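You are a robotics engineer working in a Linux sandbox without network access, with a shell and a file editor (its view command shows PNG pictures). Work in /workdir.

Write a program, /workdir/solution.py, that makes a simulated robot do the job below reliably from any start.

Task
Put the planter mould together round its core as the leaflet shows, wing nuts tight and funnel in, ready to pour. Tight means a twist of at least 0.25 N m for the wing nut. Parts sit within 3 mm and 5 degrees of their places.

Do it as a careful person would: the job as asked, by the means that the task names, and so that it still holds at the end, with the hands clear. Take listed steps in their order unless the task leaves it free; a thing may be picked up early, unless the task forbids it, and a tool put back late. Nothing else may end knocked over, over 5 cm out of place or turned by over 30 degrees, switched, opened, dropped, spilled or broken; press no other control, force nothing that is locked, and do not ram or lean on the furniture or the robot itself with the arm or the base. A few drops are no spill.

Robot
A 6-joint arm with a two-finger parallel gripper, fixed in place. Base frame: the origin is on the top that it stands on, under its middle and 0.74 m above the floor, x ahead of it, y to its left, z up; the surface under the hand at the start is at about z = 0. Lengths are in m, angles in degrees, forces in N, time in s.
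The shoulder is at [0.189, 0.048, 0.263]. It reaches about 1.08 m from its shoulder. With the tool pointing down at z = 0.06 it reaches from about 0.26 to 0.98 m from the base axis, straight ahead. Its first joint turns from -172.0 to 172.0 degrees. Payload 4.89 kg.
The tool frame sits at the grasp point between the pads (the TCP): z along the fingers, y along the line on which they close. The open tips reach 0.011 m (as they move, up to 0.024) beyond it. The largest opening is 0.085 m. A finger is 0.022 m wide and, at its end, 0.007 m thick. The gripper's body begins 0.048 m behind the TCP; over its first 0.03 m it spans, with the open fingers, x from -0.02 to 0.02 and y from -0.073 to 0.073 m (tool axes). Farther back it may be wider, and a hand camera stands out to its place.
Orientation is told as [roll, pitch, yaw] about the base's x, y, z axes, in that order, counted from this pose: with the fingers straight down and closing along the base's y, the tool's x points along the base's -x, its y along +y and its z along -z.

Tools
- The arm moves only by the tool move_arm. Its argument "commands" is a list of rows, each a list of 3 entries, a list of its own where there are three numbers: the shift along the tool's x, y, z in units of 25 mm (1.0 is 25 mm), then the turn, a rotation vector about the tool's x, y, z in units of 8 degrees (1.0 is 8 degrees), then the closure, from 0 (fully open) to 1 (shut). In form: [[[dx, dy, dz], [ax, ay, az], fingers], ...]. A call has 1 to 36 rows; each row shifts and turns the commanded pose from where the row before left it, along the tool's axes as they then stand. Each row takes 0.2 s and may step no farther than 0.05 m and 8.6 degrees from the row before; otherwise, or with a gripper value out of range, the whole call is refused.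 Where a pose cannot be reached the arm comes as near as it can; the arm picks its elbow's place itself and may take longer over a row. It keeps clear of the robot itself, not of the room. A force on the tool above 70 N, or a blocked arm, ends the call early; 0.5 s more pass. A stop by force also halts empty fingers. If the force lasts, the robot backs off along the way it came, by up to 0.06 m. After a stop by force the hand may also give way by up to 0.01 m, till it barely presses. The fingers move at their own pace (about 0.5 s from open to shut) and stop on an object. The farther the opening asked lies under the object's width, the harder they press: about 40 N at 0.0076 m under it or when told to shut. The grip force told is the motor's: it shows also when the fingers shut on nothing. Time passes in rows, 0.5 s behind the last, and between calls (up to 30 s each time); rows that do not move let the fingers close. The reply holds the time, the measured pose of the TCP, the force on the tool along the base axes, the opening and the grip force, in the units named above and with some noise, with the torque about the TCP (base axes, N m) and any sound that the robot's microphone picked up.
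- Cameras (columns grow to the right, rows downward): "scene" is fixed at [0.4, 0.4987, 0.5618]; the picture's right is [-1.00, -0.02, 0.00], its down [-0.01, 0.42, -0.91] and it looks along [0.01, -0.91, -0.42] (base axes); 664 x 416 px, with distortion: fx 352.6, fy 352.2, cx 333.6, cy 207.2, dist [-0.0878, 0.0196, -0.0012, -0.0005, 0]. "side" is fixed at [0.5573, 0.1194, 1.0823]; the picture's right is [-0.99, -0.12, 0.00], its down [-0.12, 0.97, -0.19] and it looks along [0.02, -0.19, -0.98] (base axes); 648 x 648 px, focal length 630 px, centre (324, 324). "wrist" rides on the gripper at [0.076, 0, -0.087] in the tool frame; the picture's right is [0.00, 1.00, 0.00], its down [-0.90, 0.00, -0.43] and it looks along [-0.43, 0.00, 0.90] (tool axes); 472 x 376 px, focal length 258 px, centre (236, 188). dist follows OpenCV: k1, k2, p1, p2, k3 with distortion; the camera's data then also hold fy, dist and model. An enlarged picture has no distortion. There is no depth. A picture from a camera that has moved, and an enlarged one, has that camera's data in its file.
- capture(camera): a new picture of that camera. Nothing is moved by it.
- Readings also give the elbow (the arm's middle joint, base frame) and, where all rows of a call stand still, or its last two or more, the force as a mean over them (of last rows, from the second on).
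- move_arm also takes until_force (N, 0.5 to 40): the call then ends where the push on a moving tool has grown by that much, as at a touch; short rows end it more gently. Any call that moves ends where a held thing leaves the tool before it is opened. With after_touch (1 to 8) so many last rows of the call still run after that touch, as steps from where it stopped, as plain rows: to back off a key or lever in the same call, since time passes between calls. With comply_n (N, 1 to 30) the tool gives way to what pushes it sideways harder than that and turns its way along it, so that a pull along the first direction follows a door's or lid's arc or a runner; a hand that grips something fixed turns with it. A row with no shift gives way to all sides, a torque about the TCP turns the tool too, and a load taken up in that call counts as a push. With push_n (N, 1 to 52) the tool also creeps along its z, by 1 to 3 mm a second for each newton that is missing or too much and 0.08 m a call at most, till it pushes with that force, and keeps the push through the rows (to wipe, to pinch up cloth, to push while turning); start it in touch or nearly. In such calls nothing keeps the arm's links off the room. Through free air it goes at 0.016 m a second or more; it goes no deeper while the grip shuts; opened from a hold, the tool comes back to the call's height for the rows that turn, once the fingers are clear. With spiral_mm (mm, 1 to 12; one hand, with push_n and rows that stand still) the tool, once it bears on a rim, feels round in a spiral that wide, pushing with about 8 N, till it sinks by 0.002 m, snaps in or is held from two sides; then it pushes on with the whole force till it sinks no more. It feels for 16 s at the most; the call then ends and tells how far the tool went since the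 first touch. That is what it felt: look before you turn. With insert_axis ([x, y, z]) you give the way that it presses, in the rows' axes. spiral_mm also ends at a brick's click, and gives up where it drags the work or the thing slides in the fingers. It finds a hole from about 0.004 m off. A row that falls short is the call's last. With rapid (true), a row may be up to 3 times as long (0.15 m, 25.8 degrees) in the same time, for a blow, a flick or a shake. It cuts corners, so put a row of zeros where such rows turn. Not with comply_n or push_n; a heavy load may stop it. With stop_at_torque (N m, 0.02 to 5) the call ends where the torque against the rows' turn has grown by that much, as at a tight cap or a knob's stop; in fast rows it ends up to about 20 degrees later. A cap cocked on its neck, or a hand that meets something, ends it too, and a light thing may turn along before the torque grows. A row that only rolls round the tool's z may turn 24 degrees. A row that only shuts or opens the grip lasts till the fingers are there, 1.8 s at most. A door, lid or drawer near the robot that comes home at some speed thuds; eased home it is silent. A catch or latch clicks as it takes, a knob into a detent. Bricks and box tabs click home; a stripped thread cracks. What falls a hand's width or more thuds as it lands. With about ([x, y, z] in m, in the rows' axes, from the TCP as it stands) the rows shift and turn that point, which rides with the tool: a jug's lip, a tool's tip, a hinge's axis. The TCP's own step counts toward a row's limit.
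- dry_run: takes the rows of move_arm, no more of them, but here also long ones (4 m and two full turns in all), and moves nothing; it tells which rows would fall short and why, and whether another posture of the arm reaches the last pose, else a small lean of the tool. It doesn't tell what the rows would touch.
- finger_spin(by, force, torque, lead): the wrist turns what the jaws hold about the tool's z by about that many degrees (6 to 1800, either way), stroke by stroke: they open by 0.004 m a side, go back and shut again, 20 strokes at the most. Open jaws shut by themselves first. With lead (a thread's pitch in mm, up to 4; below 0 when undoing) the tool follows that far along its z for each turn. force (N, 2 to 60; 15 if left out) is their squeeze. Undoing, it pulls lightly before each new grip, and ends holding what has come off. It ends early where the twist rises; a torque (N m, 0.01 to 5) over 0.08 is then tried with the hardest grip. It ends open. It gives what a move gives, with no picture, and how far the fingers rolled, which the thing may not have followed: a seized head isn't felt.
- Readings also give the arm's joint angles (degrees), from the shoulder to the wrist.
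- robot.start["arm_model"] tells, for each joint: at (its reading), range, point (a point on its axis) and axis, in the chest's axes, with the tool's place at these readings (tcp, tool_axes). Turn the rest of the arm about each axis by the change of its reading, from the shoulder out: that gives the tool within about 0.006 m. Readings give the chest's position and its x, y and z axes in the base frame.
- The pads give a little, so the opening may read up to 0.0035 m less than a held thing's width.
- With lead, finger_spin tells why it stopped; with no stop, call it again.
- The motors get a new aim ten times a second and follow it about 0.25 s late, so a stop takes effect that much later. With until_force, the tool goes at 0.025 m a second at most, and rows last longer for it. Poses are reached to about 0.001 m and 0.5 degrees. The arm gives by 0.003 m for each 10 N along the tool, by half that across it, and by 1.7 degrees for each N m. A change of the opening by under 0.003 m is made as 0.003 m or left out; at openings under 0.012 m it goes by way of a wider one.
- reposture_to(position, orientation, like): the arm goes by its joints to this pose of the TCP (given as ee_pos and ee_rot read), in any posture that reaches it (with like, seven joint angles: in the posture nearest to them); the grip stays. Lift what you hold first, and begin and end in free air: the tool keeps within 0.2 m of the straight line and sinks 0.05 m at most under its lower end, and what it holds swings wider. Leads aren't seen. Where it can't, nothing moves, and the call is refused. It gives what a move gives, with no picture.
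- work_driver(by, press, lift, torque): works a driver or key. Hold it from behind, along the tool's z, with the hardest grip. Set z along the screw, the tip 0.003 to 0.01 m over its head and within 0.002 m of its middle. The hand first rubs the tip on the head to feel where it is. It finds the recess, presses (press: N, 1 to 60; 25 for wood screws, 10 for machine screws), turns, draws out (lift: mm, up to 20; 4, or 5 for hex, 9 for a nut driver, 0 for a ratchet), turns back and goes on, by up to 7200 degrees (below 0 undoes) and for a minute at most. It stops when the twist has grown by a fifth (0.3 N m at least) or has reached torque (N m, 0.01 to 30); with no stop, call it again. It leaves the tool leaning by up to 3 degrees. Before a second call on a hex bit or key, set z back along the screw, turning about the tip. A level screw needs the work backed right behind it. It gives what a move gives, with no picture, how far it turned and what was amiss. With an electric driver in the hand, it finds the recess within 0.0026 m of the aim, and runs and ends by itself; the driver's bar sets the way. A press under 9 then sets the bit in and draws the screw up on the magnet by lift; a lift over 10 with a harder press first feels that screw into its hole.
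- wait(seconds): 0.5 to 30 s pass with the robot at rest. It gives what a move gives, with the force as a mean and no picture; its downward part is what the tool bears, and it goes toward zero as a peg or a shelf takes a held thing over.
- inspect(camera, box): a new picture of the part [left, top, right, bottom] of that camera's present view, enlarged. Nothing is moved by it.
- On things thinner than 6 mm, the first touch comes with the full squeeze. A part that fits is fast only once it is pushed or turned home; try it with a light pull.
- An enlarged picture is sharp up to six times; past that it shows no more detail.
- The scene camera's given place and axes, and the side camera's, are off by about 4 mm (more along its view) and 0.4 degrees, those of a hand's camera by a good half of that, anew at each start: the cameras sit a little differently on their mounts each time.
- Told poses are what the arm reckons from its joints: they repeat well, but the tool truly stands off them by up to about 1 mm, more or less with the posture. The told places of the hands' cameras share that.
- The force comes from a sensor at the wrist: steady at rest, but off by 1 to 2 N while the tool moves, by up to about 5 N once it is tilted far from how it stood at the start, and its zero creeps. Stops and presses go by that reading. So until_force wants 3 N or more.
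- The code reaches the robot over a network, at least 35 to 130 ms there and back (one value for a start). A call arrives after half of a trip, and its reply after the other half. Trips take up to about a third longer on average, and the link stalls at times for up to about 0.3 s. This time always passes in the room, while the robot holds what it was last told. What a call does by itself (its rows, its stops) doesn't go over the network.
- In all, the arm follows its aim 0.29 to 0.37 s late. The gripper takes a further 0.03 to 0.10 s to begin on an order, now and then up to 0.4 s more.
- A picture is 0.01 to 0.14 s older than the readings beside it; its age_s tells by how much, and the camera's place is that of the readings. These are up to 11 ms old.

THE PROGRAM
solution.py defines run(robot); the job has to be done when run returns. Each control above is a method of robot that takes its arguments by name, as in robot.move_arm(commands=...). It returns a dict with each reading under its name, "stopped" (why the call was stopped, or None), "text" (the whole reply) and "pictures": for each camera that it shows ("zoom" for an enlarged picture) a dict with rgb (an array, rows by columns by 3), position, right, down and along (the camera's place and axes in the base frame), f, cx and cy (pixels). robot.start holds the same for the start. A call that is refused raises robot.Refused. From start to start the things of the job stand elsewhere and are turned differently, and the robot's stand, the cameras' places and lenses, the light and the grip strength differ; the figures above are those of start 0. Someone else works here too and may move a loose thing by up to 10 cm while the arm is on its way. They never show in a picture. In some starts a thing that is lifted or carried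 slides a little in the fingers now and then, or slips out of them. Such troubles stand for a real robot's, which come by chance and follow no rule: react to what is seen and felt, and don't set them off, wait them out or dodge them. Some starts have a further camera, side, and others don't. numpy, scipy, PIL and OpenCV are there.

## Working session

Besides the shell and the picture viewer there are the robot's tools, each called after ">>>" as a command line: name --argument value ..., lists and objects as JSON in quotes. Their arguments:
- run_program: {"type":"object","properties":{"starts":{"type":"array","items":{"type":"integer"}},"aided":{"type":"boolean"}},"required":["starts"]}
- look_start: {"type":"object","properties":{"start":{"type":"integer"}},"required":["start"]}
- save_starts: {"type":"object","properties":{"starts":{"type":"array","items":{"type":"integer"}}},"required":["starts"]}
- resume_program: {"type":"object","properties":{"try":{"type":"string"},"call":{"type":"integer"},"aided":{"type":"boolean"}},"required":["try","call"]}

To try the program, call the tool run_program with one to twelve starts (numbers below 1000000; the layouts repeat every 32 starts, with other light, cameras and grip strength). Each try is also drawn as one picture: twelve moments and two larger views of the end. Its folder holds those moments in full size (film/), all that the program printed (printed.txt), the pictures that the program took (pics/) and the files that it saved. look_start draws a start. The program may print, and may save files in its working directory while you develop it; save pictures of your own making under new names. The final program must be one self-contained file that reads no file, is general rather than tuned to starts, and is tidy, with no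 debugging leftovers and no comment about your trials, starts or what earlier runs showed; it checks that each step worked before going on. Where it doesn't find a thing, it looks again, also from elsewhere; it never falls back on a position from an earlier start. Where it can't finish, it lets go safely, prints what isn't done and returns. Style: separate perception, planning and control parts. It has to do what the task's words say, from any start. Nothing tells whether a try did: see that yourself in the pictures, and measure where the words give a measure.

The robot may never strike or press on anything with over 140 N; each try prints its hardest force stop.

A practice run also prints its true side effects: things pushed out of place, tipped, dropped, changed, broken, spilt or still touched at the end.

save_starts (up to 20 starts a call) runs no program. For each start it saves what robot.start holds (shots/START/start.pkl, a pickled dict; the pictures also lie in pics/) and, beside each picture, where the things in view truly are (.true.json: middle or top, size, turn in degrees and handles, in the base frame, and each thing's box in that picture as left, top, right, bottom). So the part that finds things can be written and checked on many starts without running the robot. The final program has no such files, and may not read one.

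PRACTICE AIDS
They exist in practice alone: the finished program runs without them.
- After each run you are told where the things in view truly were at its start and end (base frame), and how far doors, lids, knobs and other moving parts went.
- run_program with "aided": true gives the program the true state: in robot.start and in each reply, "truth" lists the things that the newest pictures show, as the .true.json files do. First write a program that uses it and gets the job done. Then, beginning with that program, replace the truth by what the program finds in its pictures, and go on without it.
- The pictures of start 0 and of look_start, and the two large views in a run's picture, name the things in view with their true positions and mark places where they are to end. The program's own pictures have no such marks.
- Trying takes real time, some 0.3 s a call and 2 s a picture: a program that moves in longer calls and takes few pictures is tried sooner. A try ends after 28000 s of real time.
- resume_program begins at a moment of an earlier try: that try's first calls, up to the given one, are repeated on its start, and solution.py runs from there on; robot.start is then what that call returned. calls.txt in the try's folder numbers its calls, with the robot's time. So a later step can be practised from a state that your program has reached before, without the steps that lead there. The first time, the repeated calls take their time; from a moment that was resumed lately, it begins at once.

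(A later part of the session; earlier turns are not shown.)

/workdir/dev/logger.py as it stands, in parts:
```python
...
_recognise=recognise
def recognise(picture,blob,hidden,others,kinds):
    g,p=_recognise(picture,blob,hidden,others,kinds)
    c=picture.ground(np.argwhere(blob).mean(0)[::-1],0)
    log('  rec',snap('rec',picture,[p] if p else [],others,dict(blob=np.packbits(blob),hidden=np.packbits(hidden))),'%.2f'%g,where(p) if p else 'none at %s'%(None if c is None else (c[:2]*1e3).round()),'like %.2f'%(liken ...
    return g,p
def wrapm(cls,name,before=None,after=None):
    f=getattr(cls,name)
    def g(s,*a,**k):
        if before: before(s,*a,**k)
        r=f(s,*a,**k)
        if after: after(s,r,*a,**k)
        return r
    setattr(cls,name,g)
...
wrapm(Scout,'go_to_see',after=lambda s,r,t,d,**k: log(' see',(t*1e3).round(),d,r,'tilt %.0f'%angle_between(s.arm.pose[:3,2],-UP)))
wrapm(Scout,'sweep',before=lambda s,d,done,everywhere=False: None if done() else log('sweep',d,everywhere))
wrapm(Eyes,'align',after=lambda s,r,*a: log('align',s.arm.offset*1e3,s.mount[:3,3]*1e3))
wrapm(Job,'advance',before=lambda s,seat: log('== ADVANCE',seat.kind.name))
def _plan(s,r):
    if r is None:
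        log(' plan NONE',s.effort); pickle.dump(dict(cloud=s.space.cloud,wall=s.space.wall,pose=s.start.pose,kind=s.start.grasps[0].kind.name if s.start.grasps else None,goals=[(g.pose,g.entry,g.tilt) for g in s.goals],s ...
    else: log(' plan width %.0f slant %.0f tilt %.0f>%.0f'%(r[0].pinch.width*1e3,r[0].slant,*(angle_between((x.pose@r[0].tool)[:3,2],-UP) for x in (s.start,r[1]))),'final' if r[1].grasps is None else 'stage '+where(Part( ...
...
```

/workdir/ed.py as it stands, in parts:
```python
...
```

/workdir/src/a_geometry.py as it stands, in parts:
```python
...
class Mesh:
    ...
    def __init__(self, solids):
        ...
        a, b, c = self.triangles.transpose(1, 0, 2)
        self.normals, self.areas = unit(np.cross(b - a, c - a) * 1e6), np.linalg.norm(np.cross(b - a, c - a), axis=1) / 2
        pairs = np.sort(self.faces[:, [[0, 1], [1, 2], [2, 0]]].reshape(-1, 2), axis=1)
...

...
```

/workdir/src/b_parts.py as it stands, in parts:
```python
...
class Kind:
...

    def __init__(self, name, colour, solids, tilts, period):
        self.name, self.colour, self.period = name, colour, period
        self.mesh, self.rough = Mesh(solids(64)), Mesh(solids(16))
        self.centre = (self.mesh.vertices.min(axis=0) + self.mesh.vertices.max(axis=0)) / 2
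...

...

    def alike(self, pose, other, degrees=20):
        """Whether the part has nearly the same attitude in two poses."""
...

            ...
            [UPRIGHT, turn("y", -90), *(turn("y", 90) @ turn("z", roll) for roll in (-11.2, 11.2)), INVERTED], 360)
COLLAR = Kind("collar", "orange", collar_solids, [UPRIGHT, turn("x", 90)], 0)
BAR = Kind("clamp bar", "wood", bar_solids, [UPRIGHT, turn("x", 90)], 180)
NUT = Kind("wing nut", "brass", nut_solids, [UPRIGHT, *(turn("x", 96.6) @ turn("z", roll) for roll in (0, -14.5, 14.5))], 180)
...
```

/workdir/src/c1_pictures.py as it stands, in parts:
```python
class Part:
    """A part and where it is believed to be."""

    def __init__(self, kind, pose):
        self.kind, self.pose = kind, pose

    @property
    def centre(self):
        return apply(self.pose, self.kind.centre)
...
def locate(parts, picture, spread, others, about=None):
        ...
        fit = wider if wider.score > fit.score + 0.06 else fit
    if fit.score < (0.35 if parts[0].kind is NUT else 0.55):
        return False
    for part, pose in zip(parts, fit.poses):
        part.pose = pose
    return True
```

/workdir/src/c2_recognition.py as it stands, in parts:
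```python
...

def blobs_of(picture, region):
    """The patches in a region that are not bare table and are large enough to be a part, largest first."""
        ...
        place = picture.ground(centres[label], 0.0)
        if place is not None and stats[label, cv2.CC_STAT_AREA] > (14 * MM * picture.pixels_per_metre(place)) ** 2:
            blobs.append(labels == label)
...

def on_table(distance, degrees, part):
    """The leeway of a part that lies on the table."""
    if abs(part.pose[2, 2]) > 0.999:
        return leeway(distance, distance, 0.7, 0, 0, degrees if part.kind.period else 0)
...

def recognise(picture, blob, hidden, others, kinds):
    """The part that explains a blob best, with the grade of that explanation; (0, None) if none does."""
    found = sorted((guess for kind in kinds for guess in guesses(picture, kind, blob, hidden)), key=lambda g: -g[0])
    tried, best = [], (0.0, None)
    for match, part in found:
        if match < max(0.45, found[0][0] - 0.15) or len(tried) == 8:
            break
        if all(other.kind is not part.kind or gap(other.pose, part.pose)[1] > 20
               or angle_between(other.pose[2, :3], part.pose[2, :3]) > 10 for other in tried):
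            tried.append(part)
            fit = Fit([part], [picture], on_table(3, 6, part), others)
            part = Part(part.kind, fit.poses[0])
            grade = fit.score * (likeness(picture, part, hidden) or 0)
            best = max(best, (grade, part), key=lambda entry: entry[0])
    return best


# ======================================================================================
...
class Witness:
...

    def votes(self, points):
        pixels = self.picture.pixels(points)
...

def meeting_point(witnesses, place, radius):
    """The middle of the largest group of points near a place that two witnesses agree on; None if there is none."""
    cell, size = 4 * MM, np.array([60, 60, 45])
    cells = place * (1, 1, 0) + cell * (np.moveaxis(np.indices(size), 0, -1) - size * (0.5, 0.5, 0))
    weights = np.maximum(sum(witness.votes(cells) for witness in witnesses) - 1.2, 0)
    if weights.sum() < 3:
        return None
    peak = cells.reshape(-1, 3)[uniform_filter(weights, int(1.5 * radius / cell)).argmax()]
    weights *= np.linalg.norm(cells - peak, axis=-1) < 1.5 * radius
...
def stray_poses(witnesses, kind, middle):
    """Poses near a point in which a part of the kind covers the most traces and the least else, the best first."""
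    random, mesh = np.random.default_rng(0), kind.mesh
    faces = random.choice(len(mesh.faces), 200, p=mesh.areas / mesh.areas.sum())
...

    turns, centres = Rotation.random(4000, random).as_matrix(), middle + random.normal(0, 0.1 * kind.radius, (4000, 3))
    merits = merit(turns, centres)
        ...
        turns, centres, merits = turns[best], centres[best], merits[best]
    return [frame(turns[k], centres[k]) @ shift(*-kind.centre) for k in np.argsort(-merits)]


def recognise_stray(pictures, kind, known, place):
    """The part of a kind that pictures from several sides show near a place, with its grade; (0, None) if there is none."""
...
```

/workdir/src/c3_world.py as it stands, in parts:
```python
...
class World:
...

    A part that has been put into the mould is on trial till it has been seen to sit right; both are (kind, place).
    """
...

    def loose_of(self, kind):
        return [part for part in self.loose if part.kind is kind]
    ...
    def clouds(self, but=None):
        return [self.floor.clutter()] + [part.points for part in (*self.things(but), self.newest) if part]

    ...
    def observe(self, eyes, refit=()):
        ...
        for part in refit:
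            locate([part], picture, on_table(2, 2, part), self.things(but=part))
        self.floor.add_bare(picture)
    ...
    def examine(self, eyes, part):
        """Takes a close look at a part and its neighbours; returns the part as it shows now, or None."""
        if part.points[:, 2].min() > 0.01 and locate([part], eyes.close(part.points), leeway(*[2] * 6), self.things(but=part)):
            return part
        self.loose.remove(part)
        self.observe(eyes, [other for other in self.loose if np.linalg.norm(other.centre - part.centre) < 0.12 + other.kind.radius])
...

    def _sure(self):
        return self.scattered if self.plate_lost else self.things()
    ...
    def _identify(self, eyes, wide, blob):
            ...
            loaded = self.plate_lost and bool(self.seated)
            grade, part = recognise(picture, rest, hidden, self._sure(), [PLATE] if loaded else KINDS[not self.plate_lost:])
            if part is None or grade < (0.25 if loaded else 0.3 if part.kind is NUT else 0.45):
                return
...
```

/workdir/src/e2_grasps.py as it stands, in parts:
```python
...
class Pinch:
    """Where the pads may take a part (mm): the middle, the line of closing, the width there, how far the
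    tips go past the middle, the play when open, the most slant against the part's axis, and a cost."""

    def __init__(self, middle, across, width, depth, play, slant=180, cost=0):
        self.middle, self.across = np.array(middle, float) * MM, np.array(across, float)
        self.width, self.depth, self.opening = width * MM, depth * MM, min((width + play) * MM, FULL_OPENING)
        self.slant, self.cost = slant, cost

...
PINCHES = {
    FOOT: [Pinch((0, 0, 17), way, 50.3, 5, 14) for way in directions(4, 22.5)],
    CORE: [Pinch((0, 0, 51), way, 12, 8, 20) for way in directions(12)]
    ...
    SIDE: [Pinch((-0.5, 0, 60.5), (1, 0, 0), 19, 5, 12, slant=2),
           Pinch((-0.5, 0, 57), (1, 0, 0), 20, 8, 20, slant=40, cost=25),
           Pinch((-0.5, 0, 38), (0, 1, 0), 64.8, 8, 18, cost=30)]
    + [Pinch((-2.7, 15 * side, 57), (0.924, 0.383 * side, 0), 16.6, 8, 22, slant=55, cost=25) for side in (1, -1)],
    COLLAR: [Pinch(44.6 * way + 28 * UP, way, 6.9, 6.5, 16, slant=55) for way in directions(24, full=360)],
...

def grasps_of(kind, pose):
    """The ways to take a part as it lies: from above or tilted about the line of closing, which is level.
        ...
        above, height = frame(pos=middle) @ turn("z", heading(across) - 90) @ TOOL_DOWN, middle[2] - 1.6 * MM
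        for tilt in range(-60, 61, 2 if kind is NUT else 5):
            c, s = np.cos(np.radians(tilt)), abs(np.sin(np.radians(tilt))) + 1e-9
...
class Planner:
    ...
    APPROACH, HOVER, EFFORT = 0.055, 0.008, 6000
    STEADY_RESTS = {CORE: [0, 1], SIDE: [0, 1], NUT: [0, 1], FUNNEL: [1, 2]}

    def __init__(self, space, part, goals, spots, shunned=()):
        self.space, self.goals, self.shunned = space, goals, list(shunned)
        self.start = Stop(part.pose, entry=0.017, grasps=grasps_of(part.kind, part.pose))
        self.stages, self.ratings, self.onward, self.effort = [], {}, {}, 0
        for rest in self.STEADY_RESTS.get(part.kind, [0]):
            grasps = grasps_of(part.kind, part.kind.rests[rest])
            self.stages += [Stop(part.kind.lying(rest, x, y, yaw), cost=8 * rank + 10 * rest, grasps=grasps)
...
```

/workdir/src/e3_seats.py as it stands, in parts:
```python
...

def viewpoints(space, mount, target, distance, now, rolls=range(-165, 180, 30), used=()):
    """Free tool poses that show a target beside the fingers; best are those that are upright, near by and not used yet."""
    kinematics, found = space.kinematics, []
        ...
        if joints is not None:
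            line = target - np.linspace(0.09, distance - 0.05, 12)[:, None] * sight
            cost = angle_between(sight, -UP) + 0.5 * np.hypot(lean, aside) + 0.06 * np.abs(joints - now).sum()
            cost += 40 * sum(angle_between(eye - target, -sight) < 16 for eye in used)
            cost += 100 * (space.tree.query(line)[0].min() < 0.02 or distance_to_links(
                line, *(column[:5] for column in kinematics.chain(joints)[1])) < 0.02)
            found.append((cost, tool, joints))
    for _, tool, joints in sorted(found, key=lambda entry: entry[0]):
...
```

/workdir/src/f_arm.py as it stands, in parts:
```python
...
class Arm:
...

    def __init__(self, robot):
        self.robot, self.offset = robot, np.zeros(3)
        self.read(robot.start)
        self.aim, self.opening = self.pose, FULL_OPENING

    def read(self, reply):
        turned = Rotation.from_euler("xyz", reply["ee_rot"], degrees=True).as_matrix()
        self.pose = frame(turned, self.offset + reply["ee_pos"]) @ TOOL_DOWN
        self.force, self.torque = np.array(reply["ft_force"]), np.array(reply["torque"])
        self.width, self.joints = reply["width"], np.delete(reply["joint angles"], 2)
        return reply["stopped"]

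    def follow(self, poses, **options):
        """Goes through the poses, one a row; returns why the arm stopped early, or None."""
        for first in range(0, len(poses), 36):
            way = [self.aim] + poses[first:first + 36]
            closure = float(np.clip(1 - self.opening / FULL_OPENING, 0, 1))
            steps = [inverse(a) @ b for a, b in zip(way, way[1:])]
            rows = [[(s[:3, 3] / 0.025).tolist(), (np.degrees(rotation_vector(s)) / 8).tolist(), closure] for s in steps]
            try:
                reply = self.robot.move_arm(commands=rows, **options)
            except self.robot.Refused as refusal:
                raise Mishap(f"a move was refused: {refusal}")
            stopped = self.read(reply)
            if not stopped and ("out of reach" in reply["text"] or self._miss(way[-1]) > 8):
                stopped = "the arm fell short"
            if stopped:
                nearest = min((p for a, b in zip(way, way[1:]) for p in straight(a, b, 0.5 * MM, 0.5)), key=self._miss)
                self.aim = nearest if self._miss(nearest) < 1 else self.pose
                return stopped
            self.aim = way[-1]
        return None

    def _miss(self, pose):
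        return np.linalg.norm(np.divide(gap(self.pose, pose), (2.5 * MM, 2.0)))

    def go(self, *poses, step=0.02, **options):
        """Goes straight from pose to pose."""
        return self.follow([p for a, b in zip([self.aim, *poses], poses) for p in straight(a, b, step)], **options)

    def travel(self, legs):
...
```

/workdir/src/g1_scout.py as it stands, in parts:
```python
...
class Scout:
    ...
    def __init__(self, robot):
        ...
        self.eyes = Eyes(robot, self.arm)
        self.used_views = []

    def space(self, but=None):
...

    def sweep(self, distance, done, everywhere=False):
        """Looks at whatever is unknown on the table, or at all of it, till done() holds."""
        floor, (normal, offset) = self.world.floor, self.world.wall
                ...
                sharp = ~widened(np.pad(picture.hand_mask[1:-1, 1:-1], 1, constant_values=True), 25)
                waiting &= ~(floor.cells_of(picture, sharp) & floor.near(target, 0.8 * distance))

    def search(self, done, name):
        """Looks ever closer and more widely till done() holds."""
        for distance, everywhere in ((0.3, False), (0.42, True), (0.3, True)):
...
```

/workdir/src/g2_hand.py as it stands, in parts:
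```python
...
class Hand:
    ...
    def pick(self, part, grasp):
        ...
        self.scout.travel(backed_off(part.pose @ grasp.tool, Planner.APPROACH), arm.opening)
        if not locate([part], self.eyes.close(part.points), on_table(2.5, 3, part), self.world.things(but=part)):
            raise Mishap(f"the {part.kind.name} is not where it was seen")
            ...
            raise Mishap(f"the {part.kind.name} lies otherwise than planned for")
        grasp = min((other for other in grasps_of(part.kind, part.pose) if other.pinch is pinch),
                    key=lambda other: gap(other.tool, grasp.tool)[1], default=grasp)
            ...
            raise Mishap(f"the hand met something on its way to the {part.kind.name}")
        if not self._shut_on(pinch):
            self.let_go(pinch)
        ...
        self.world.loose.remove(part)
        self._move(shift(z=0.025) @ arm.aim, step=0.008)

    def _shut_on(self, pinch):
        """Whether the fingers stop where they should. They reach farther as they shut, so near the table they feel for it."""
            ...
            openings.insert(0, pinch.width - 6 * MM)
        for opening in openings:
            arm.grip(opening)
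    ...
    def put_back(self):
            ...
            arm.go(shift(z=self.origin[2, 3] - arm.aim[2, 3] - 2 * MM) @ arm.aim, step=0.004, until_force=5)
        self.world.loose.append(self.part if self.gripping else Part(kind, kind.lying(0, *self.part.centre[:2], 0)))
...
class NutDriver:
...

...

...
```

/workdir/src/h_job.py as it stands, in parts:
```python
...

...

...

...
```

```bash
cd /workdir && python3 - <<'E'
from ed import *
between('c2','''    turns, centres = Rotation.random(4000''','''    return [frame(turns[k]''','''    turns, centres, merits = Rotation.random(900, random).as_matrix(), np.tile(middle, (900, 1)), np.zeros(900)
    for spread, keep in zip(np.geomspace(1, 0.12, 10), np.geomspace(1500, 100, 10).astype(int)):
        best = np.argsort(-merits)[:keep]
        steps = random.normal(0, spread, (len(best), 14, 6)) * leeway(6, 6, 9, 9, 9, 9) * (np.arange(14) > 0)[:, None]
        turns = Rotation.from_rotvec(steps[..., 3:].reshape(-1, 3)).as_matrix() @ turns[best].repeat(14, axis=0)
        centres = (centres[best, None] + steps[..., :3]).reshape(-1, 3)
        merits = merit(turns, centres)
        best = merits.reshape(-1, 14).argmax(axis=1) + np.arange(0, len(merits), 14)
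        turns, centres, merits = turns[best], centres[best], merits[best]
''')
E
cat > t_s2.py <<'E'
exec(open('dev/load.py').read())
for a in sys.argv[2:]:
    s,o=a.split('/'); data=[reload_pic(f'runs/{sys.argv[1]}_start{s}/o{int(o)+k:03d}_drop.pkl') for k in range(3)]
    pics=[x[0] for x in data]; known=data[0][2]; kind=KIND[pics[0].extra['kind']]; plate=[p for p in known if p.kind is PLATE][0]
    T=[t for p in pics for t in p.extra['truth'] if all(np.linalg.norm(np.array(t['centre'])-k.centre)>0.008 for k in known if k.kind is kind)]
    c=np.array(min(T,key=lambda t:np.linalg.norm(np.array(t['centre'])-plate.centre))['centre'])
    W=[Witness(p,kind,known) for p in pics]; m=meeting_point(W,c,kind.radius); print(a,'middle err',((m-c)*1e3).round(),end=': ')
    tried=[]
    for k,pose in enumerate(stray_poses(W,kind,m)):
        if len(tried)<12 and not any(kind.alike(pose,o) for o in tried):
            tried.append(pose); p0=pose
            for spread in (leeway(3, 3, 4, 8, 8, 8), leeway(1, 1, 1.5, 3, 3, 3)):
                fit = Fit([Part(kind, pose)], pics, spread, known); pose = fit.poses[0]
            print('#%d t%.0f d%.0f>%.0f %.2f'%(k,angle_between(p0[:3,2],UP),np.linalg.norm(Part(kind,p0).centre-c)*1e3,np.linalg.norm(Part(kind,pose).centre-c)*1e3,fit.score),end=', ')
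    print()
E
export OMP_NUM_THREADS=1; python3 t_s2.py 022 19/96 4/64 4/82 26/69 > /tmp/a.txt & python3 t_s2.py 022 0/97 27/125 31/138 4/208 >/tmp/b.txt; wait; cat /tmp/a.txt /tmp/b.txt
```

```text
19/96 middle err [-1. -1.  5.]: #0 t177 d18>8 0.59, #7 t153 d16>6 0.63, #18 t118 d9>9 0.17, #21 t91 d23>26 0.20, #42 t97 d22>22 0.16, #48 t113 d19>23 0.17, #54 t71 d15>15 0.16, #75 t116 d17>14 0.17, #81 t131 d18>16 0.21, #99 t87 d19>19 0.15, 
4/64 middle err [-1. -1.  5.]: #0 t112 d13>12 0.21, #14 t93 d16>19 0.24, #22 t129 d30>31 0.19, #29 t155 d9>5 0.30, #34 t125 d18>16 0.26, #35 t42 d15>14 0.27, #36 t27 d10>4 0.32, #45 t88 d10>9 0.28, #49 t71 d11>9 0.29, #54 t24 d7>4 0.33, #61 t78 d24>26 0.19, #65 t94 d28>34 0.36, 
4/82 middle err [ 0. -0. 11.]: #0 t92 d37>37 0.30, #1 t107 d28>25 0.23, #2 t113 d18>17 0.27, #3 t84 d32>32 0.23, #6 t99 d36>38 0.19, #7 t94 d16>16 0.24, #12 t130 d5>5 0.27, #13 t143 d34>38 0.24, #18 t102 d24>24 0.22, #30 t100 d34>39 0.24, #32 t84 d45>50 0.27, #33 t103 d35>39 0.24, 
26/69 middle err [-3. -0.  5.]: #0 t97 d3>5 0.49, #25 t113 d6>14 0.37, #34 t92 d6>7 0.44, #61 t78 d4>5 0.43, #71 t90 d3>3 0.48, #72 t93 d9>8 0.39, #74 t88 d3>2 0.87, #77 t77 d13>2 0.62, #86 t105 d6>2 0.60, #93 t97 d13>17 0.23, #99 t115 d12>12 0.30, 
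0/97 middle err [ 3. -1.  6.]: #0 t99 d4>2 0.48, #16 t99 d15>15 0.32, #21 t76 d5>3 0.47, #28 t103 d12>6 0.14, #36 t119 d13>10 0.18, #40 t121 d10>5 0.44, #41 t94 d9>3 0.50, #45 t100 d9>10 0.17, #54 t87 d3>4 0.49, #62 t92 d10>16 0.35, #73 t104 d11>3 0.46, #78 t140 d5>3 0.16, 
27/125 middle err [-3. -1.  2.]: #0 t99 d3>4 0.36, #1 t87 d10>10 0.43, #3 t81 d9>7 0.44, #6 t101 d2>2 0.37, #7 t108 d9>10 0.36, #28 t73 d9>13 0.38, #31 t93 d7>10 0.32, #32 t88 d10>9 0.36, #33 t106 d10>10 0.27, #34 t79 d6>10 0.32, #38 t66 d3>2 0.38, #52 t93 d11>11 0.41, 
31/138 middle err [-4. -6.  4.]: #0 t109 d3>7 0.41, #2 t106 d13>10 0.28, #3 t116 d10>11 0.33, #4 t82 d13>13 0.34, #5 t131 d23>23 0.67, #6 t131 d22>20 0.59, #9 t156 d21>16 0.61, #10 t90 d9>18 0.39, #11 t76 d20>19 0.43, #17 t88 d9>8 0.33, #23 t91 d18>14 0.37, #28 t136 d15>14 0.50, 
4/208 middle err [-10.  19.   9.]: #0 t76 d7>1 0.83, #1 t128 d22>21 0.21, #2 t172 d16>15 0.28, #4 t63 d18>17 0.16, #29 t107 d22>20 0.22, #32 t148 d17>13 0.24, #40 t71 d23>20 0.26, #55 t167 d15>18 0.25, #90 t135 d20>12 0.24, #95 t62 d18>19 0.28, 
```

```bash
cd /workdir && python3 - <<'E'
from ed import *
between('c2','''    def votes(self, points):''','''def meeting_point''','''    def votes(self, points, pixels):
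        column, row = np.moveaxis(np.clip(pixels + 0.5, 0, self.picture.size - 1).astype(int), -1, 0)
        shown = np.sum((points - self.picture.eye) ** 2, axis=-1) < (self.depth[row, column] + 2 * MM) ** 2
        return np.where(points[..., 2] < -2 * MM, -1, self.image[row, column] * (shown & self.picture.contains(pixels)))

    def merit(self, clouds, cell):
        """For each of some clouds of points, the sum of the votes over its silhouette, which is counted in cells."""
        pixels = self.picture.pixels(clouds)
        cells = np.floor(pixels / (cell * self.picture.pixels_per_metre(clouds[0, 0]))).astype(int) % 32
        cells = cells[..., 0] + 32 * cells[..., 1] + 1024 * np.arange(len(clouds))[:, None]
        votes = self.votes(clouds, pixels)
        return np.sum(votes / np.bincount(cells.ravel())[cells] + 0.3 * np.minimum(votes, 0), axis=1)


''')
sub('c2','sum(witness.votes(cells) for witness','sum(witness.votes(cells, witness.picture.pixels(cells)) for witness')
between('c2','''    random, mesh = np.random.default_rng(0), kind.mesh''','''    turns, centres, merits =''','''    random, cell = np.random.default_rng(0), np.sqrt(kind.mesh.area / 280)
    points = surface_points(kind.rough, cell) - kind.centre
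''')
sub('c2','''        merits = merit(turns, centres)
''','''        merits = sum(witness.merit(points @ turns.transpose(0, 2, 1) + centres[:, None], cell) for witness in witnesses)
''')
sub('a_','''        self.normals, self.areas = unit(np.cross(b - a, c - a) * 1e6), np.linalg.norm(np.cross(b - a, c - a), axis=1) / 2''','''        self.normals, self.area = unit(np.cross(b - a, c - a) * 1e6), np.linalg.norm(np.cross(b - a, c - a), axis=1).sum() / 2''')
sub('c2','(len(best), 14, 6)) * leeway(6, 6, 9, 9, 9, 9) * (np.arange(14)','(len(best), 10, 6)) * leeway(4, 4, 6, 9, 9, 9) * (np.arange(10)')
sub('c2','repeat(14,','repeat(10,'); sub('c2','reshape(-1, 14).argmax(axis=1) + np.arange(0, len(merits), 14)','reshape(-1, 10).argmax(axis=1) + np.arange(0, len(merits), 10)')
sub('c2','Rotation.random(900, random).as_matrix(), np.tile(middle, (900, 1)), np.zeros(900)','Rotation.random(600, random).as_matrix(), np.tile(middle, (600, 1)), np.zeros(600)')
sub('c2','np.geomspace(1500, 100, 10)','np.geomspace(900, 100, 10)')
E
export OMP_NUM_THREADS=1; time (python3 t_s2.py 022 19/96 4/64 4/82 26/69 > /tmp/a.txt & python3 t_s2.py 022 0/97 27/125 31/138 4/208 >/tmp/b.txt; wait); cat /tmp/a.txt /tmp/b.txt
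```

```text
19/96 middle err [-1. -1.  5.]: #0 t8 d3>1 0.84, #5 t170 d3>4 0.59, #24 t16 d2>4 0.26, #29 t21 d5>1 0.85, #32 t163 d2>3 0.28, #37 t152 d6>4 0.50, #72 t153 d6>5 0.42, #73 t167 d4>5 0.42, #78 t157 d5>5 0.49, #80 t101 d5>5 0.18, #81 t146 d4>7 0.37, #83 t74 d3>4 0.17, 
4/64 middle err [-1. -1.  5.]: #0 t19 d1>0 0.81, #8 t156 d2>2 0.56, #19 t25 d3>4 0.33, #24 t156 d3>3 0.51, #43 t163 d3>4 0.29, #61 t28 d6>5 0.65, #66 t149 d4>4 0.32, #67 t156 d4>4 0.18, #70 t18 d5>0 0.81, #71 t17 d11>8 0.28, #72 t32 d4>0 0.80, #75 t37 d5>6 0.23, 
4/82 middle err [ 0. -0. 11.]: #0 t5 d3>1 0.85, #6 t175 d1>6 0.59, #23 t4 d4>1 0.38, #31 t15 d22>24 0.22, #35 t157 d24>21 0.30, #37 t171 d10>7 0.36, #38 t28 d7>1 0.83, #43 t25 d2>1 0.84, #44 t150 d22>24 0.24, #46 t145 d25>26 0.30, #47 t156 d30>26 0.18, #48 t22 d21>26 0.25, 
26/69 middle err [-3. -0.  5.]: #0 t88 d2>2 0.61, #1 t97 d5>5 0.50, #2 t92 d2>2 0.87, #9 t90 d11>5 0.50, #30 t35 d13>17 0.22, #33 t42 d11>14 0.21, #35 t141 d11>11 0.22, #45 t82 d13>8 0.48, #50 t144 d10>11 0.19, #55 t71 d10>5 0.45, #63 t119 d10>6 0.35, #65 t35 d12>13 0.17, 
0/97 middle err [ 3. -1.  6.]: #0 t98 d7>2 0.48, #1 t85 d3>3 0.60, #4 t85 d6>4 0.48, #29 t87 d5>1 0.91, #40 t27 d13>15 0.13, #42 t104 d7>1 0.91, #53 t150 d12>8 0.22, #55 t31 d13>13 0.22, #63 t140 d15>18 0.20, #66 t149 d10>9 0.18, #71 t106 d11>3 0.47, #75 t32 d13>15 0.11, 
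27/125 middle err [-3. -1.  2.]: #0 t101 d7>6 0.33, #6 t9 d4>2 0.75, #7 t24 d3>2 0.73, #13 t124 d10>12 0.38, #15 t146 d13>13 0.34, #17 t110 d10>11 0.41, #19 t148 d10>9 0.43, #20 t125 d14>17 0.37, #23 t85 d8>8 0.50, #26 t173 d14>14 0.47, #34 t25 d4>2 0.52, #35 t149 d5>8 0.59, 
31/138 middle err [-4. -6.  4.]: #0 t94 d9>11 0.33, #5 t103 d8>8 0.37, #6 t90 d15>15 0.27, #9 t40 d23>23 0.42, #10 t66 d17>19 0.43, #11 t81 d11>9 0.37, #15 t86 d12>11 0.28, #16 t60 d25>23 0.48, #23 t40 d19>20 0.29, #25 t43 d20>20 0.29, #27 t71 d28>23 0.30, #28 t55 d19>21 0.36, 
4/208 middle err [-10.  19.   9.]: #0 t66 d3>1 0.83, #1 t69 d20>19 0.25, #2 t170 d12>13 0.25, #25 t55 d17>17 0.23, #29 t147 d11>15 0.27, #30 t161 d12>14 0.22, #40 t112 d19>22 0.19, #54 t51 d19>19 0.25, #55 t80 d23>28 0.20, #69 t84 d11>9 0.23, #83 t50 d21>26 0.20, 
real	0m22.753s
user	0m41.380s
sys	0m2.611s
```

```bash
cd /workdir && cp -r src snap/src_022b && python3 - <<'E'
from ed import *
# ---- parts
sub('b_','''    def __init__(self, name, colour, solids, tilts, period):
        self.name, self.colour, self.period = name, colour, period
''','''    def __init__(self, name, colour, solids, tilts, period, reversible=False):
        self.name, self.colour, self.period, self.reversible = name, colour, period, reversible
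''')
sub('b_','''    def alike(self, pose, other, degrees=20):''','''    def right_way_up(self, pose):
        flipped = self.reversible and pose[2, 2] < 0
        return pose @ shift(z=2 * self.centre[2]) @ INVERTED if flipped else pose

    def alike(self, pose, other, degrees=20):''')
sub('b_','[UPRIGHT, turn("x", 90)], 0)\nBAR','[UPRIGHT, turn("x", 90)], 0, reversible=True)\nBAR')
sub('b_','[UPRIGHT, turn("x", 90)], 180)','[UPRIGHT, turn("x", 90)], 180, reversible=True)')
sub('c1','''    """A part and where it is believed to be."""

    def __init__(self, kind, pose):
        self.kind, self.pose = kind, pose
''','''    """A part, where it is believed to be, and how well that was seen. A stray one does not simply lie on the table."""

    def __init__(self, kind, pose, grade=0.0, stray=False):
        self.kind, self.pose, self.grade, self.stray = kind, pose, grade, stray
''')
sub('c1','''    if fit.score < (0.35 if parts[0].kind is NUT else 0.55):
        return False
''','''    if fit.score < (0.35 if parts[0].kind is NUT else 0.55):
        return False
    if parts[0].kind in (FOOT, SIDE) and colour_share(picture, Part(parts[0].kind, fit.poses[0]), others) < 0.3:
        return False
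''')
# ---- recognition
sub('c2','''def on_table(distance, degrees, part):
    """The leeway of a part that lies on the table."""
''','''def play_of(part, distance, degrees):
    """The leeway of a loose part."""
    if part.stray:
        return leeway(*[0.6 * distance] * 3, *[0.6 * degrees] * 3)
''')
between('c2','''def recognise(picture''','''# =====''','''def recognise(picture, blob, hidden, others, kinds):
    """The part that explains a blob best as it lies on the table; None if none does."""
    found = sorted((guess for kind in kinds for guess in guesses(picture, kind, blob, hidden)), key=lambda g: -g[0])
    tried, fitted = [], []
    for match, part in found:
        if match < max(0.45, found[0][0] - 0.15) or len(tried) == 8:
            break
        if all(other.kind is not part.kind or gap(other.pose, part.pose)[1] > 20
               or angle_between(other.pose[2, :3], part.pose[2, :3]) > 10 for other in tried):
            tried.append(part)
            fit = Fit([part], [picture], play_of(part, 3, 6), others)
            fitted.append(Part(part.kind, fit.poses[0]))
            fitted[-1].grade = fit.score * (likeness(picture, fitted[-1], hidden) or 0)
    return max(fitted, key=lambda part: part.grade, default=None)


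''')
sub('c2','''    def votes(self, points, pixels):''','''    def places(self, region):
        """Roughly where the larger traces in a region are."""
        places = []
        for blob in blobs_of(self.picture, self.traces & region, 8 * MM):
            ray = unit(self.picture.rays(np.argwhere(blob).mean(axis=0)[::-1]))
            distance = min(np.percentile(self.depth[blob].clip(max=9), 25), -self.picture.eye[2] / ray[2])
            places.append(self.picture.eye + (distance - 0.02) * ray)
        return places

    def votes(self, points, pixels):''')
sub('c2','def blobs_of(picture, region):','def blobs_of(picture, region, size=14 * MM):')
sub('c2','(14 * MM * picture.pixels_per_metre(place)) ** 2','(size * picture.pixels_per_metre(place)) ** 2')
sub('c2','''    """The middle of the largest group of points near a place that two witnesses agree on; None if there is none."""''','''    """The middle of the largest group of points near a place that two witnesses agree on; else that place."""''')
sub('c2','''    if weights.sum() < 3:
        return None
''','''    if weights.sum() < 3:
        return place
''')
between('c2','''def recognise_stray(''',None,'''def recognise_stray(witnesses, kind, known, middle):
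    """The part of a kind that best explains what the witnesses show round a point."""
    pictures, tried, fitted = [witness.picture for witness in witnesses], [], []
    for pose in map(kind.right_way_up, stray_poses(witnesses, kind, middle)):
        if len(tried) < 16 and not any(kind.alike(pose, other) for other in tried):
            tried.append(pose)
            for spread in (leeway(3, 3, 4, 8, 8, 8), leeway(1, 1, 1.5, 3, 3, 3)):
                fit = Fit([Part(kind, pose)], pictures, spread, known)
                pose = fit.poses[0]
            share = np.mean([colour_share(picture, Part(kind, pose), known) for picture in pictures])
            fitted.append(Part(kind, pose, fit.score * min(1.0, 0.5 + share), stray=True))
    most = max(part.grade for part in fitted)
    return next(part for part in fitted if part.grade > most - 0.03)
''')
# ---- world
between('c3','''    A part that has been put into the mould''','''    @property
    def scattered''','''    `seated` maps the filled seats to the parts' places on the plate. A part that has been put into the mould is
    `on_trial`, as (seat, place), till it has been seen to sit right. One that has got away is `lost` till it is found.
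    """

    def __init__(self):
        self.floor, self.wall = Floor(), (np.array([1.0, 0.0, 0.0]), 9.0)
        self.leaflet, self.plate, self.plate_lost = None, None, True
        self.seated, self.loose, self.on_trial, self.lost = {}, [], None, None

    @property
    def mould(self):
        if self.plate is None:
            return []
        return [self.plate] + [Part(seat.kind, self.plate.pose @ place) for seat, place in self.seated.items()]

    @property
    def newest(self):
        return self.on_trial and Part(self.on_trial[0].kind, self.plate.pose @ self.on_trial[1])

''')
sub('c3','(*self.things(but), self.newest) if part]','(*self.things(but), self.newest, self.lost) if part]')
sub('c3','on_table(2, 2, part)','play_of(part, 2, 2)')
sub('c3','''        if part.points[:, 2].min() > 0.01 and locate([part], eyes.close(part.points), leeway(*[2] * 6), self.things(but=part)):
            return part
''','''        if part.stray:
            fit = Fit([part], [eyes.close(part.points)], play_of(part, 1, 1), self.things(but=part))
            if fit.score > 0.75 * part.grade:
                return part
''')
sub('c3','''            grade, part = recognise(picture, rest''','''            part = recognise(picture, rest''')
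sub('c3','if part is None or grade < (0.25','if part is None or part.grade < (0.25')
sub('c3','''    def _sure(self):''','''    def add_stray(self, part):
        self.loose.append(part)
        self.floor.foreign &= ~self.floor.near(part.centre, part.kind.radius + 0.02)

    def _sure(self):''')
# ---- grasps
sub('e2','''    tips go past the middle, the play when open, the most slant against the part's axis, and a cost."""

    def __init__(self, middle, across, width, depth, play, slant=180, cost=0):''','''    tips go past the middle, the play when open, the most slant against the part's axis, a cost, and how far
    below the middle the part has a ledge."""

    def __init__(self, middle, across, width, depth, play, slant=180, cost=0, ledge=np.inf):''')
sub('e2','self.slant, self.cost = slant, cost','self.slant, self.cost, self.ledge = slant, cost, ledge * MM')
sub('e2','Pinch((0, 0, 17), way, 50.3, 5, 14) for','Pinch((0, 0, 18), way, 50.3, 6, 14, ledge=7) for')
sub('e2','''20, 8, 20, slant=40, cost=25),
           Pinch((-0.5, 0, 38), (0, 1, 0), 64.8, 8, 18, cost=30)]''','''20, 8, 20, slant=40, cost=25, ledge=9),
           Pinch((-0.5, 0, 38), (0, 1, 0), 64.8, 8, 18, cost=30),
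           Pinch((-0.5, 0, 16), (0, 1, 0), 64.8, 8, 18, cost=60),
           Pinch((0, 0, 33), (0, 0, 1), 66, 7, 14, cost=60)]''')
sub('e2','16.6, 8, 22, slant=55, cost=25) for','16.6, 8, 22, slant=55, cost=25, ledge=9) for')
between('e2','''def grasps_of(kind, pose):''','''        for tilt in range(-60''','''def grasps_of(part):
    """The ways to take a part as it lies: from above or tilted about the line of closing, which is level unless
    the part is a stray one. Close to the ground or a ledge, a tilted hand takes it with the lower corners of its pads.
    """
    kind, pose, local, ground, grasps = part.kind, part.pose, inverse(part.pose), part.points[:, 2].min(), []
    for pinch in PINCHES[kind]:
        across, middle = pose[:3, :3] @ pinch.across, apply(pose, pinch.middle)
        slope = 90 - angle_between(across, UP)
        if abs(slope) > (50 if part.stray else 18.6):
            continue
        above = frame(pos=middle) @ turn("z", heading(across) - 90) @ turn("x", slope * part.stray) @ TOOL_DOWN
        height = min(middle[2] - ground, pinch.ledge if pose[2, 2] > 0.8 else np.inf) - 1.6 * MM
''')
sub('e2','SIDE: [0, 1], NUT','SIDE: [0, 1, 2, 3], NUT')
sub('e2','grasps=grasps_of(part.kind, part.pose))','grasps=grasps_of(part))')
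sub('e2','grasps_of(part.kind, part.kind.rests[rest])','grasps_of(Part(part.kind, part.kind.rests[rest]))')
sub('e3','rolls=range(-165, 180, 30), used=()):','rolls=range(-165, 180, 30), used=(), size=0.09):')
sub('e3','''    """Free tool poses that show a target beside the fingers; best are''','''    """Free tool poses that show a target of some size beside the fingers; best are''')
sub('e3','np.linspace(0.09, distance - 0.05, 12)','np.linspace(size, distance - 0.05, 12)')
sub('e3','''            cost += 100 * (space.tree.query(line)[0].min() < 0.02 or distance_to_links(
                line, *(column[:5] for column in kinematics.chain(joints)[1])) < 0.02)
''','''            cost += 100 * np.clip(2 - space.tree.query(line)[0].min() / 0.012, 0, 1)
            cost += 100 * (distance_to_links(line, *(column[:5] for column in kinematics.chain(joints)[1])) < 0.02)
''')
# ---- scout
sub('g1','''    def sweep(self, distance, done, everywhere=False):
        """Looks at whatever is unknown on the table, or at all of it, till done() holds."""''','''    def sweep(self, distance, done, everywhere=False, kind=None):
        """Looks at whatever is unknown on the table, or at all of it, till done() holds; also for strays of a kind."""''')
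sub('g1','''                waiting &= ~(floor.cells_of(picture, sharp) & floor.near(target, 0.8 * distance))
''','''                waiting &= ~(floor.cells_of(picture, sharp) & floor.near(target, 0.8 * distance))
                if kind and not done():
                    self.follow_traces(kind, picture)
''')
between('g1','''    def search(self, done, name):''',None,'''    def search(self, kind, done):
        """Looks ever closer and more widely for a part of a kind, till done() holds; whether it does."""
        self.sweep(0.3, done)
        for distance in (0.42, 0.3):
            self.checked = []
            if kind is not PLATE:
                self.look_round(self.world.plate.centre, kind, done)
            self.sweep(distance, done, True, None if kind is PLATE else kind)
        return done()

    def look_round(self, place, kind, done):
        """Looks at a place from several sides, till done() holds."""
        used = []
        while len(used) < 3 and not done() and self.go_to_see(place, 0.33, used=used):
            picture = self.world.observe(self.eyes)
            used.append(picture.eye)
            if not done():
                self.follow_traces(kind, picture)

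    def follow_traces(self, kind, picture):
        """Looks closely at whatever has a kind's colour in a picture and is not yet known, till it finds such a part."""
        world = self.world
        witness = Witness(picture, kind, world.things())
        for place in witness.places(world.floor.region(picture) | np.isfinite(witness.depth))[:3]:
            if all(np.linalg.norm((place - other)[:2]) > 0.04 for other in self.checked):
                self.checked.append(place)
                part = self.stray_at(kind, place)
                if part and part.grade > (0.55 if kind is NUT else 0.66):
                    world.add_stray(part)
                    return

    def stray_at(self, kind, place, but=None):
        """The part of a kind that shows best near a place from several sides, in whatever attitude; or None."""
        witnesses, known = [], self.world.things(but)
        for margin in (0.05, 0.04, 0.015, 0.015):
            if self.go_to_see(place, 0.2 + kind.radius, used=[witness.picture.eye for witness in witnesses], size=0.03):
                picture = self.eyes.close(place + kind.radius * np.vstack([np.eye(3), -np.eye(3)]), margin)
                witnesses.append(Witness(picture, kind, known))
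                place = meeting_point(witnesses, place, kind.radius)
        if sum(witness.traces.any() for witness in witnesses) < 2:
            return None
        return recognise_stray(witnesses, kind, known, place)

    def find_plate(self):
        world = self.world
        if world.plate_lost and world.plate and self.go_to_see(world.plate.centre, 0.35):
            if not world.locate_mould(self.eyes.wide(), world.newest):
                world.observe(self.eyes)
        if not self.search(PLATE, lambda: not world.plate_lost):
            raise Missing("the plate was not found")

    def find_lost(self):
        """Looks for the part that has got away, first where it was last."""
        world, kind, self.checked = self.world, self.world.lost.kind, []
        count = len(world.loose_of(kind))
        self.look_round(world.lost.centre, kind, lambda: len(world.loose_of(kind)) > count)
        world.lost = None
        self.search(kind, lambda: len(world.loose_of(kind)) > count)

    def find(self, kind, rank):
        """The best ranked loose part of a kind, as it shows from near by."""
        world = self.world
        for _ in range(8):
            self.find_plate()
            if not self.search(kind, lambda: world.loose_of(kind)):
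                world.forget_loose()
                if not self.search(kind, lambda: world.loose_of(kind)):
                    raise Missing(f"a {kind.name} was not found")
            part = min(world.loose_of(kind), key=rank)
            if not self.go_to_see(part.centre, 0.28, used=self.used_views, size=part.kind.radius + 0.03):
                raise Mishap(f"the {kind.name} is out of sight")
            self.used_views.append(apply(self.arm.pose, self.eyes.mount[:3, 3]))
            seen = world.examine(self.eyes, part)
            if seen is None:
                world.lost = part
                self.find_lost()
            elif not world.plate_lost:
                return seen if seen.stray or seen.grade > (0.45 if kind is NUT else 0.65) else self.second_look(seen)
        raise Mishap(f"the {kind.name} does not show clearly")

    def second_look(self, part):
        """A part that shows poorly as it would lie on the table may lean on something."""
        stray = self.stray_at(part.kind, part.centre, but=part)
        if stray is None or stray.grade < part.grade + 0.1 or np.linalg.norm(stray.centre - part.centre) > 0.04:
            return part
        self.world.loose.remove(part)
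        self.world.add_stray(stray)
        return stray
''')
sub('g1','        self.used_views = []\n','        self.used_views, self.checked = [], []\n')
# ---- hand
sub('g2','on_table(2.5, 3, part)','play_of(part, 2.5, 3)')
sub('g2','grasps_of(part.kind, part.pose)','grasps_of(part)')
sub('g2','self._shut_on(pinch):','self._shut_on(pinch, part.points[:, 2].min() * part.stray):')
sub('g2','''        self._move(shift(z=0.025) @ arm.aim, step=0.008)
''','''        if self._move(shift(z=0.025) @ arm.aim, step=0.008, **({"until_force": 15} if part.stray else {})):
            raise Mishap(f"the {part.kind.name} is caught on something")
''')
between('g2','''    def _shut_on(self, pinch):''','''        for opening in openings:''','''    def _shut_on(self, pinch, ground):
        """Whether the fingers stop where they should. They reach farther as they shut, so near the ground they feel for it."""
        arm, planned, openings = self.arm, self.arm.pose, [0]
        spread, shut = (apply(arm.pose, box_corners(*hand_boxes(width)))[:2, :, 2].min() for width in (arm.width, pinch.width))
        if shut < ground + 3 * MM:
            touched = arm.go(shift(z=ground - spread - 5 * MM) @ arm.aim, step=1.5 * MM, until_force=4)
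            arm.settle(shift(z=spread - shut + 0.6 * MM) @ arm.pose if touched else planned)
            openings.insert(0, pinch.width - 6 * MM)
''')
sub('g2','''        self.world.loose.append(self.part if self.gripping else Part(kind, kind.lying(0, *self.part.centre[:2], 0)))
''','''        self.world.lost = self.part if self.gripping else Part(kind, kind.lying(0, *self.part.centre[:2], 0))
''')
sub('g2','world.on_trial = (NUT, inverse','world.on_trial = (seat, inverse')
sub('g2','''        world.on_trial = None
        raise Mishap("the wing nut is not on its stud")''','''        world.lost, world.on_trial = world.newest, None
        raise Mishap("the wing nut is not on its stud")''')
# ---- job
between('h_','''    def __init__(self, robot):''','''    def fetch(self, seat):''','''    def __init__(self, robot):
        self.scout, self.seats = Scout(robot), leaflet_steps()
        self.arm, self.world, self.hand = self.scout.arm, self.scout.world, Hand(self.scout)
        self.driver, self.shunned, self.awkward, self.used_spots, self.doubted = NutDriver(self.scout), [], [], [], []

    @property
    def open_seats(self):
        return [seat for seat in self.seats if seat not in self.world.seated]

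    def run(self):
        try:
            self.persist(self.prepare, 3)
            for seat in self.seats:
                self.shunned, self.awkward, self.used_spots, self.scout.used_views = [], [], [], []
                self.persist(lambda: self.advance(seat), self.ATTEMPTS)
        except Missing as reason:
            print(f"Stopped: {reason}. Not in place: {', '.join(seat.kind.name for seat in self.open_seats)}.")
        else:
            print("The mould is assembled, the wing nuts are tight and the funnel is in.")
        self.stand_clear()

    def persist(self, action, attempts):
        for _ in range(attempts):
            try:
                if action():
                    return
            except Mishap as mishap:
                print(f"Trying again: {mishap}.")
                self.recover()
        raise Missing("too many attempts failed")

    def prepare(self):
        self.scout.survey()
        return True

    def advance(self, last):
        """Brings a part a step nearer to the first open seat; whether all seats up to the given one are filled."""
        world = self.world
        self.scout.find_plate()
        if world.lost:
            self.clear_up()
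        while self.doubted and not world.on_trial:
            world.on_trial = (self.doubted[0], world.seated.pop(self.doubted.pop(0)))
            self.confirm()
        if not world.on_trial:
            self.fetch(self.open_seats[0])
        if world.on_trial and world.on_trial[0].kind is NUT:
            self.driver.screw_down(world.on_trial[0])
        elif world.on_trial:
            self.confirm()
        return not set(self.open_seats) & set(self.seats[:self.seats.index(last) + 1])

    def clear_up(self):
        """Finds the lost part. One lost at the mould may have knocked what stands free there out of its place."""
        world = self.world
        if np.linalg.norm((world.lost.centre - world.plate.centre)[:2]) < 0.15 and world.lost.kind in (SIDE, COLLAR):
            self.doubted = [seat for seat in world.seated if seat.kind is SIDE]
        self.scout.find_lost()

''')
sub('h_','''                world.on_trial = (seat.kind, place)
            raise
        hand.let_go(grasp.pinch)
        world.on_trial = (seat.kind, place)''','''                world.on_trial = (seat, place)
            raise
        hand.let_go(grasp.pinch)
        world.on_trial = (seat, place)''')
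sub('h_','''            self.awkward.append(part.centre)
''','''            self.awkward.append(part.centre)
            part.stray = True
''')
sub('h_','''        return troubles + np.linalg.norm(part.centre - self.arm.pose[:3, 3])''','''        in_the_way = np.linalg.norm((part.centre - self.world.plate.centre)[:2]) < 0.1
        return troubles - 2.5 * in_the_way + np.linalg.norm(part.centre - self.arm.pose[:3, 3])''')
sub('h_','''        """Returns the place of the part on trial if it sits there; one that sits askew counts as loose again."""''','''        """Counts the part on trial as seated if it shows in its place, else as lost."""''')
sub('h_','''                return world.on_trial[1]
        world.on_trial = None
        world.loose.append(part)
''','''                return world.accept(world.on_trial[1])
        world.lost, world.on_trial = goal, None
''')
sub('c3','''    def loose_of(self, kind):''','''    def accept(self, place):
        self.seated[self.on_trial[0]], self.on_trial = place, None

    def loose_of(self, kind):''')
sub('g2','''        """Returns the place of the tight nut."""
''','')
sub('g2','''        return seat.pose @ shift(z=-self.THREAD) @ turn("z", heading(place[:3, 0]))''','''        self.world.accept(seat.pose @ shift(z=-self.THREAD) @ turn("z", heading(place[:3, 0])))''')
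# ---- dev
f='dev/logger.py'
between(f,'''def recognise(picture''','''def wrapm''','''def recognise(picture,blob,hidden,others,kinds):
    p=_recognise(picture,blob,hidden,others,kinds); g=p.grade if p else 0
    c=picture.ground(np.argwhere(blob).mean(0)[::-1],0)
    log('  rec',snap('rec',picture,[p] if p else [],others,dict(blob=np.packbits(blob),hidden=np.packbits(hidden))) if g>0.25 or SAVEALL else '-','%.2f'%g,where(p) if p else 'none at %s'%(None if c is None else (c[:2]*1e3).round()),'like %.2f'%(likeness(picture,p,hidden) or 0) if p else '')
    return p
SAVEALL=False
_stray=recognise_stray
def recognise_stray(witnesses,kind,known,middle):
    p=_stray(witnesses,kind,known,middle)
    log('  STRAY',[snap('stray',w.picture,[p],known,dict(middle=middle,kind=kind.name)) for w in witnesses][0],len(witnesses),'%.2f'%p.grade,where(p),'tilt %.0f'%angle_between(p.pose[:3,2],UP),'middle',(middle*1e3).round())
    return p
''')
sub('./'+f,"lambda s,d,done,everywhere=False:","lambda s,d,done,everywhere=False,kind=None:")
sub('./'+f,"wrapm(Eyes,'align'","wrapm(Scout,'stray_at',before=lambda s,k,p,but=None: log(' stray_at',k.name,(p*1e3).round(),'second look' if but else ''))\nwrapm(Eyes,'align'")
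sub('./'+f,"kind=s.start.grasps[0].kind.name if s.start.grasps else None,","kind=LAST[0].kind.name,stray=LAST[0].stray,")
sub('./'+f,"def _plan(s,r):","LAST=[None]\nwrapm(Planner,'__init__',before=lambda s,sp,part,*a: LAST.__setitem__(0,part))\ndef _plan(s,r):")
E
grep -n "on_table\|grasps_of(" src/* *.py dev/*.py | grep -v "^solution" | cut -c1-150; cat plan_all.sh; cat whyplan.py
```

```text
src/e2_grasps.py:58:def grasps_of(part):
src/e2_grasps.py:100:        self.start = Stop(part.pose, entry=0.017, grasps=grasps_of(part))
src/e2_grasps.py:103:            grasps = grasps_of(Part(part.kind, part.kind.rests[rest]))
src/g2_hand.py:32:        grasp = min((other for other in grasps_of(part) if other.pinch is pinch),
e.py:134:        if not locate([part], self.eyes.close(part.points), on_table(2.5, 3, part), self.world.things(but=part)):
e.py:138:        grasp = min((other for other in grasps_of(part.kind, part.pose) if other.pinch is pinch),
t_plan.py:18:                    txt+='FAIL(%s q%d sh%d spots%d) %s %s'%((part.centre[:2]*1e3).round(),pl.effort,len(pl.shunned),len(spots),dict(Count
whyplan.py:12:    print('  goal',dict(Counter(why(sp,g,o) for g in grasps_of(part.kind,part.kind.rests[0]) for o in pl.goals)))
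(timeout 280 python3 t_plan.py $(seq 0 2 31) > o1.txt & timeout 280 python3 t_plan.py $(seq 1 2 31) > o2.txt; wait); sort -n o1.txt o2.txt | awk 'NF>2' | tr -d "'"; cat o1.txt o2.txt | wc -l
exec(open('dev/load.py').read())
from collections import Counter
def load_plan(f):
    s=int(f.split('start')[1].split('/')[0]); d=pickle.load(open(f,'rb')); K=Kinematics(start(s%32))
    sp=Space(K,[d['cloud']],d['wall']); part=Part(KIND[d['kind']],d['pose'])
    return sp,part,[Stop(*g) for g in d['goals']],d['spots']
if __name__=='__main__':
  for f in sys.argv[1:]:
    sp,part,goals,spots=load_plan(f); t0=time.time(); pl=Planner(sp,part,goals,spots); r=pl.first_transfer()
    print(f,part.kind.name,(part.centre*1e3).round(),'up',part.pose[2,:3].round(2),'spots',np.round(spots,2).tolist(),'effort',pl.effort,'%.0fs'%(time.time()-t0),'shunned',len(pl.shunned),r and ('ok',r[0].pinch.width,r[0].slant,r[1].grasps is None))
    print('  pick',dict(Counter(why(sp,g,pl.start) for g in pl.start.grasps)))
    print('  goal',dict(Counter(why(sp,g,o) for g in grasps_of(part.kind,part.kind.rests[0]) for o in pl.goals)))
```

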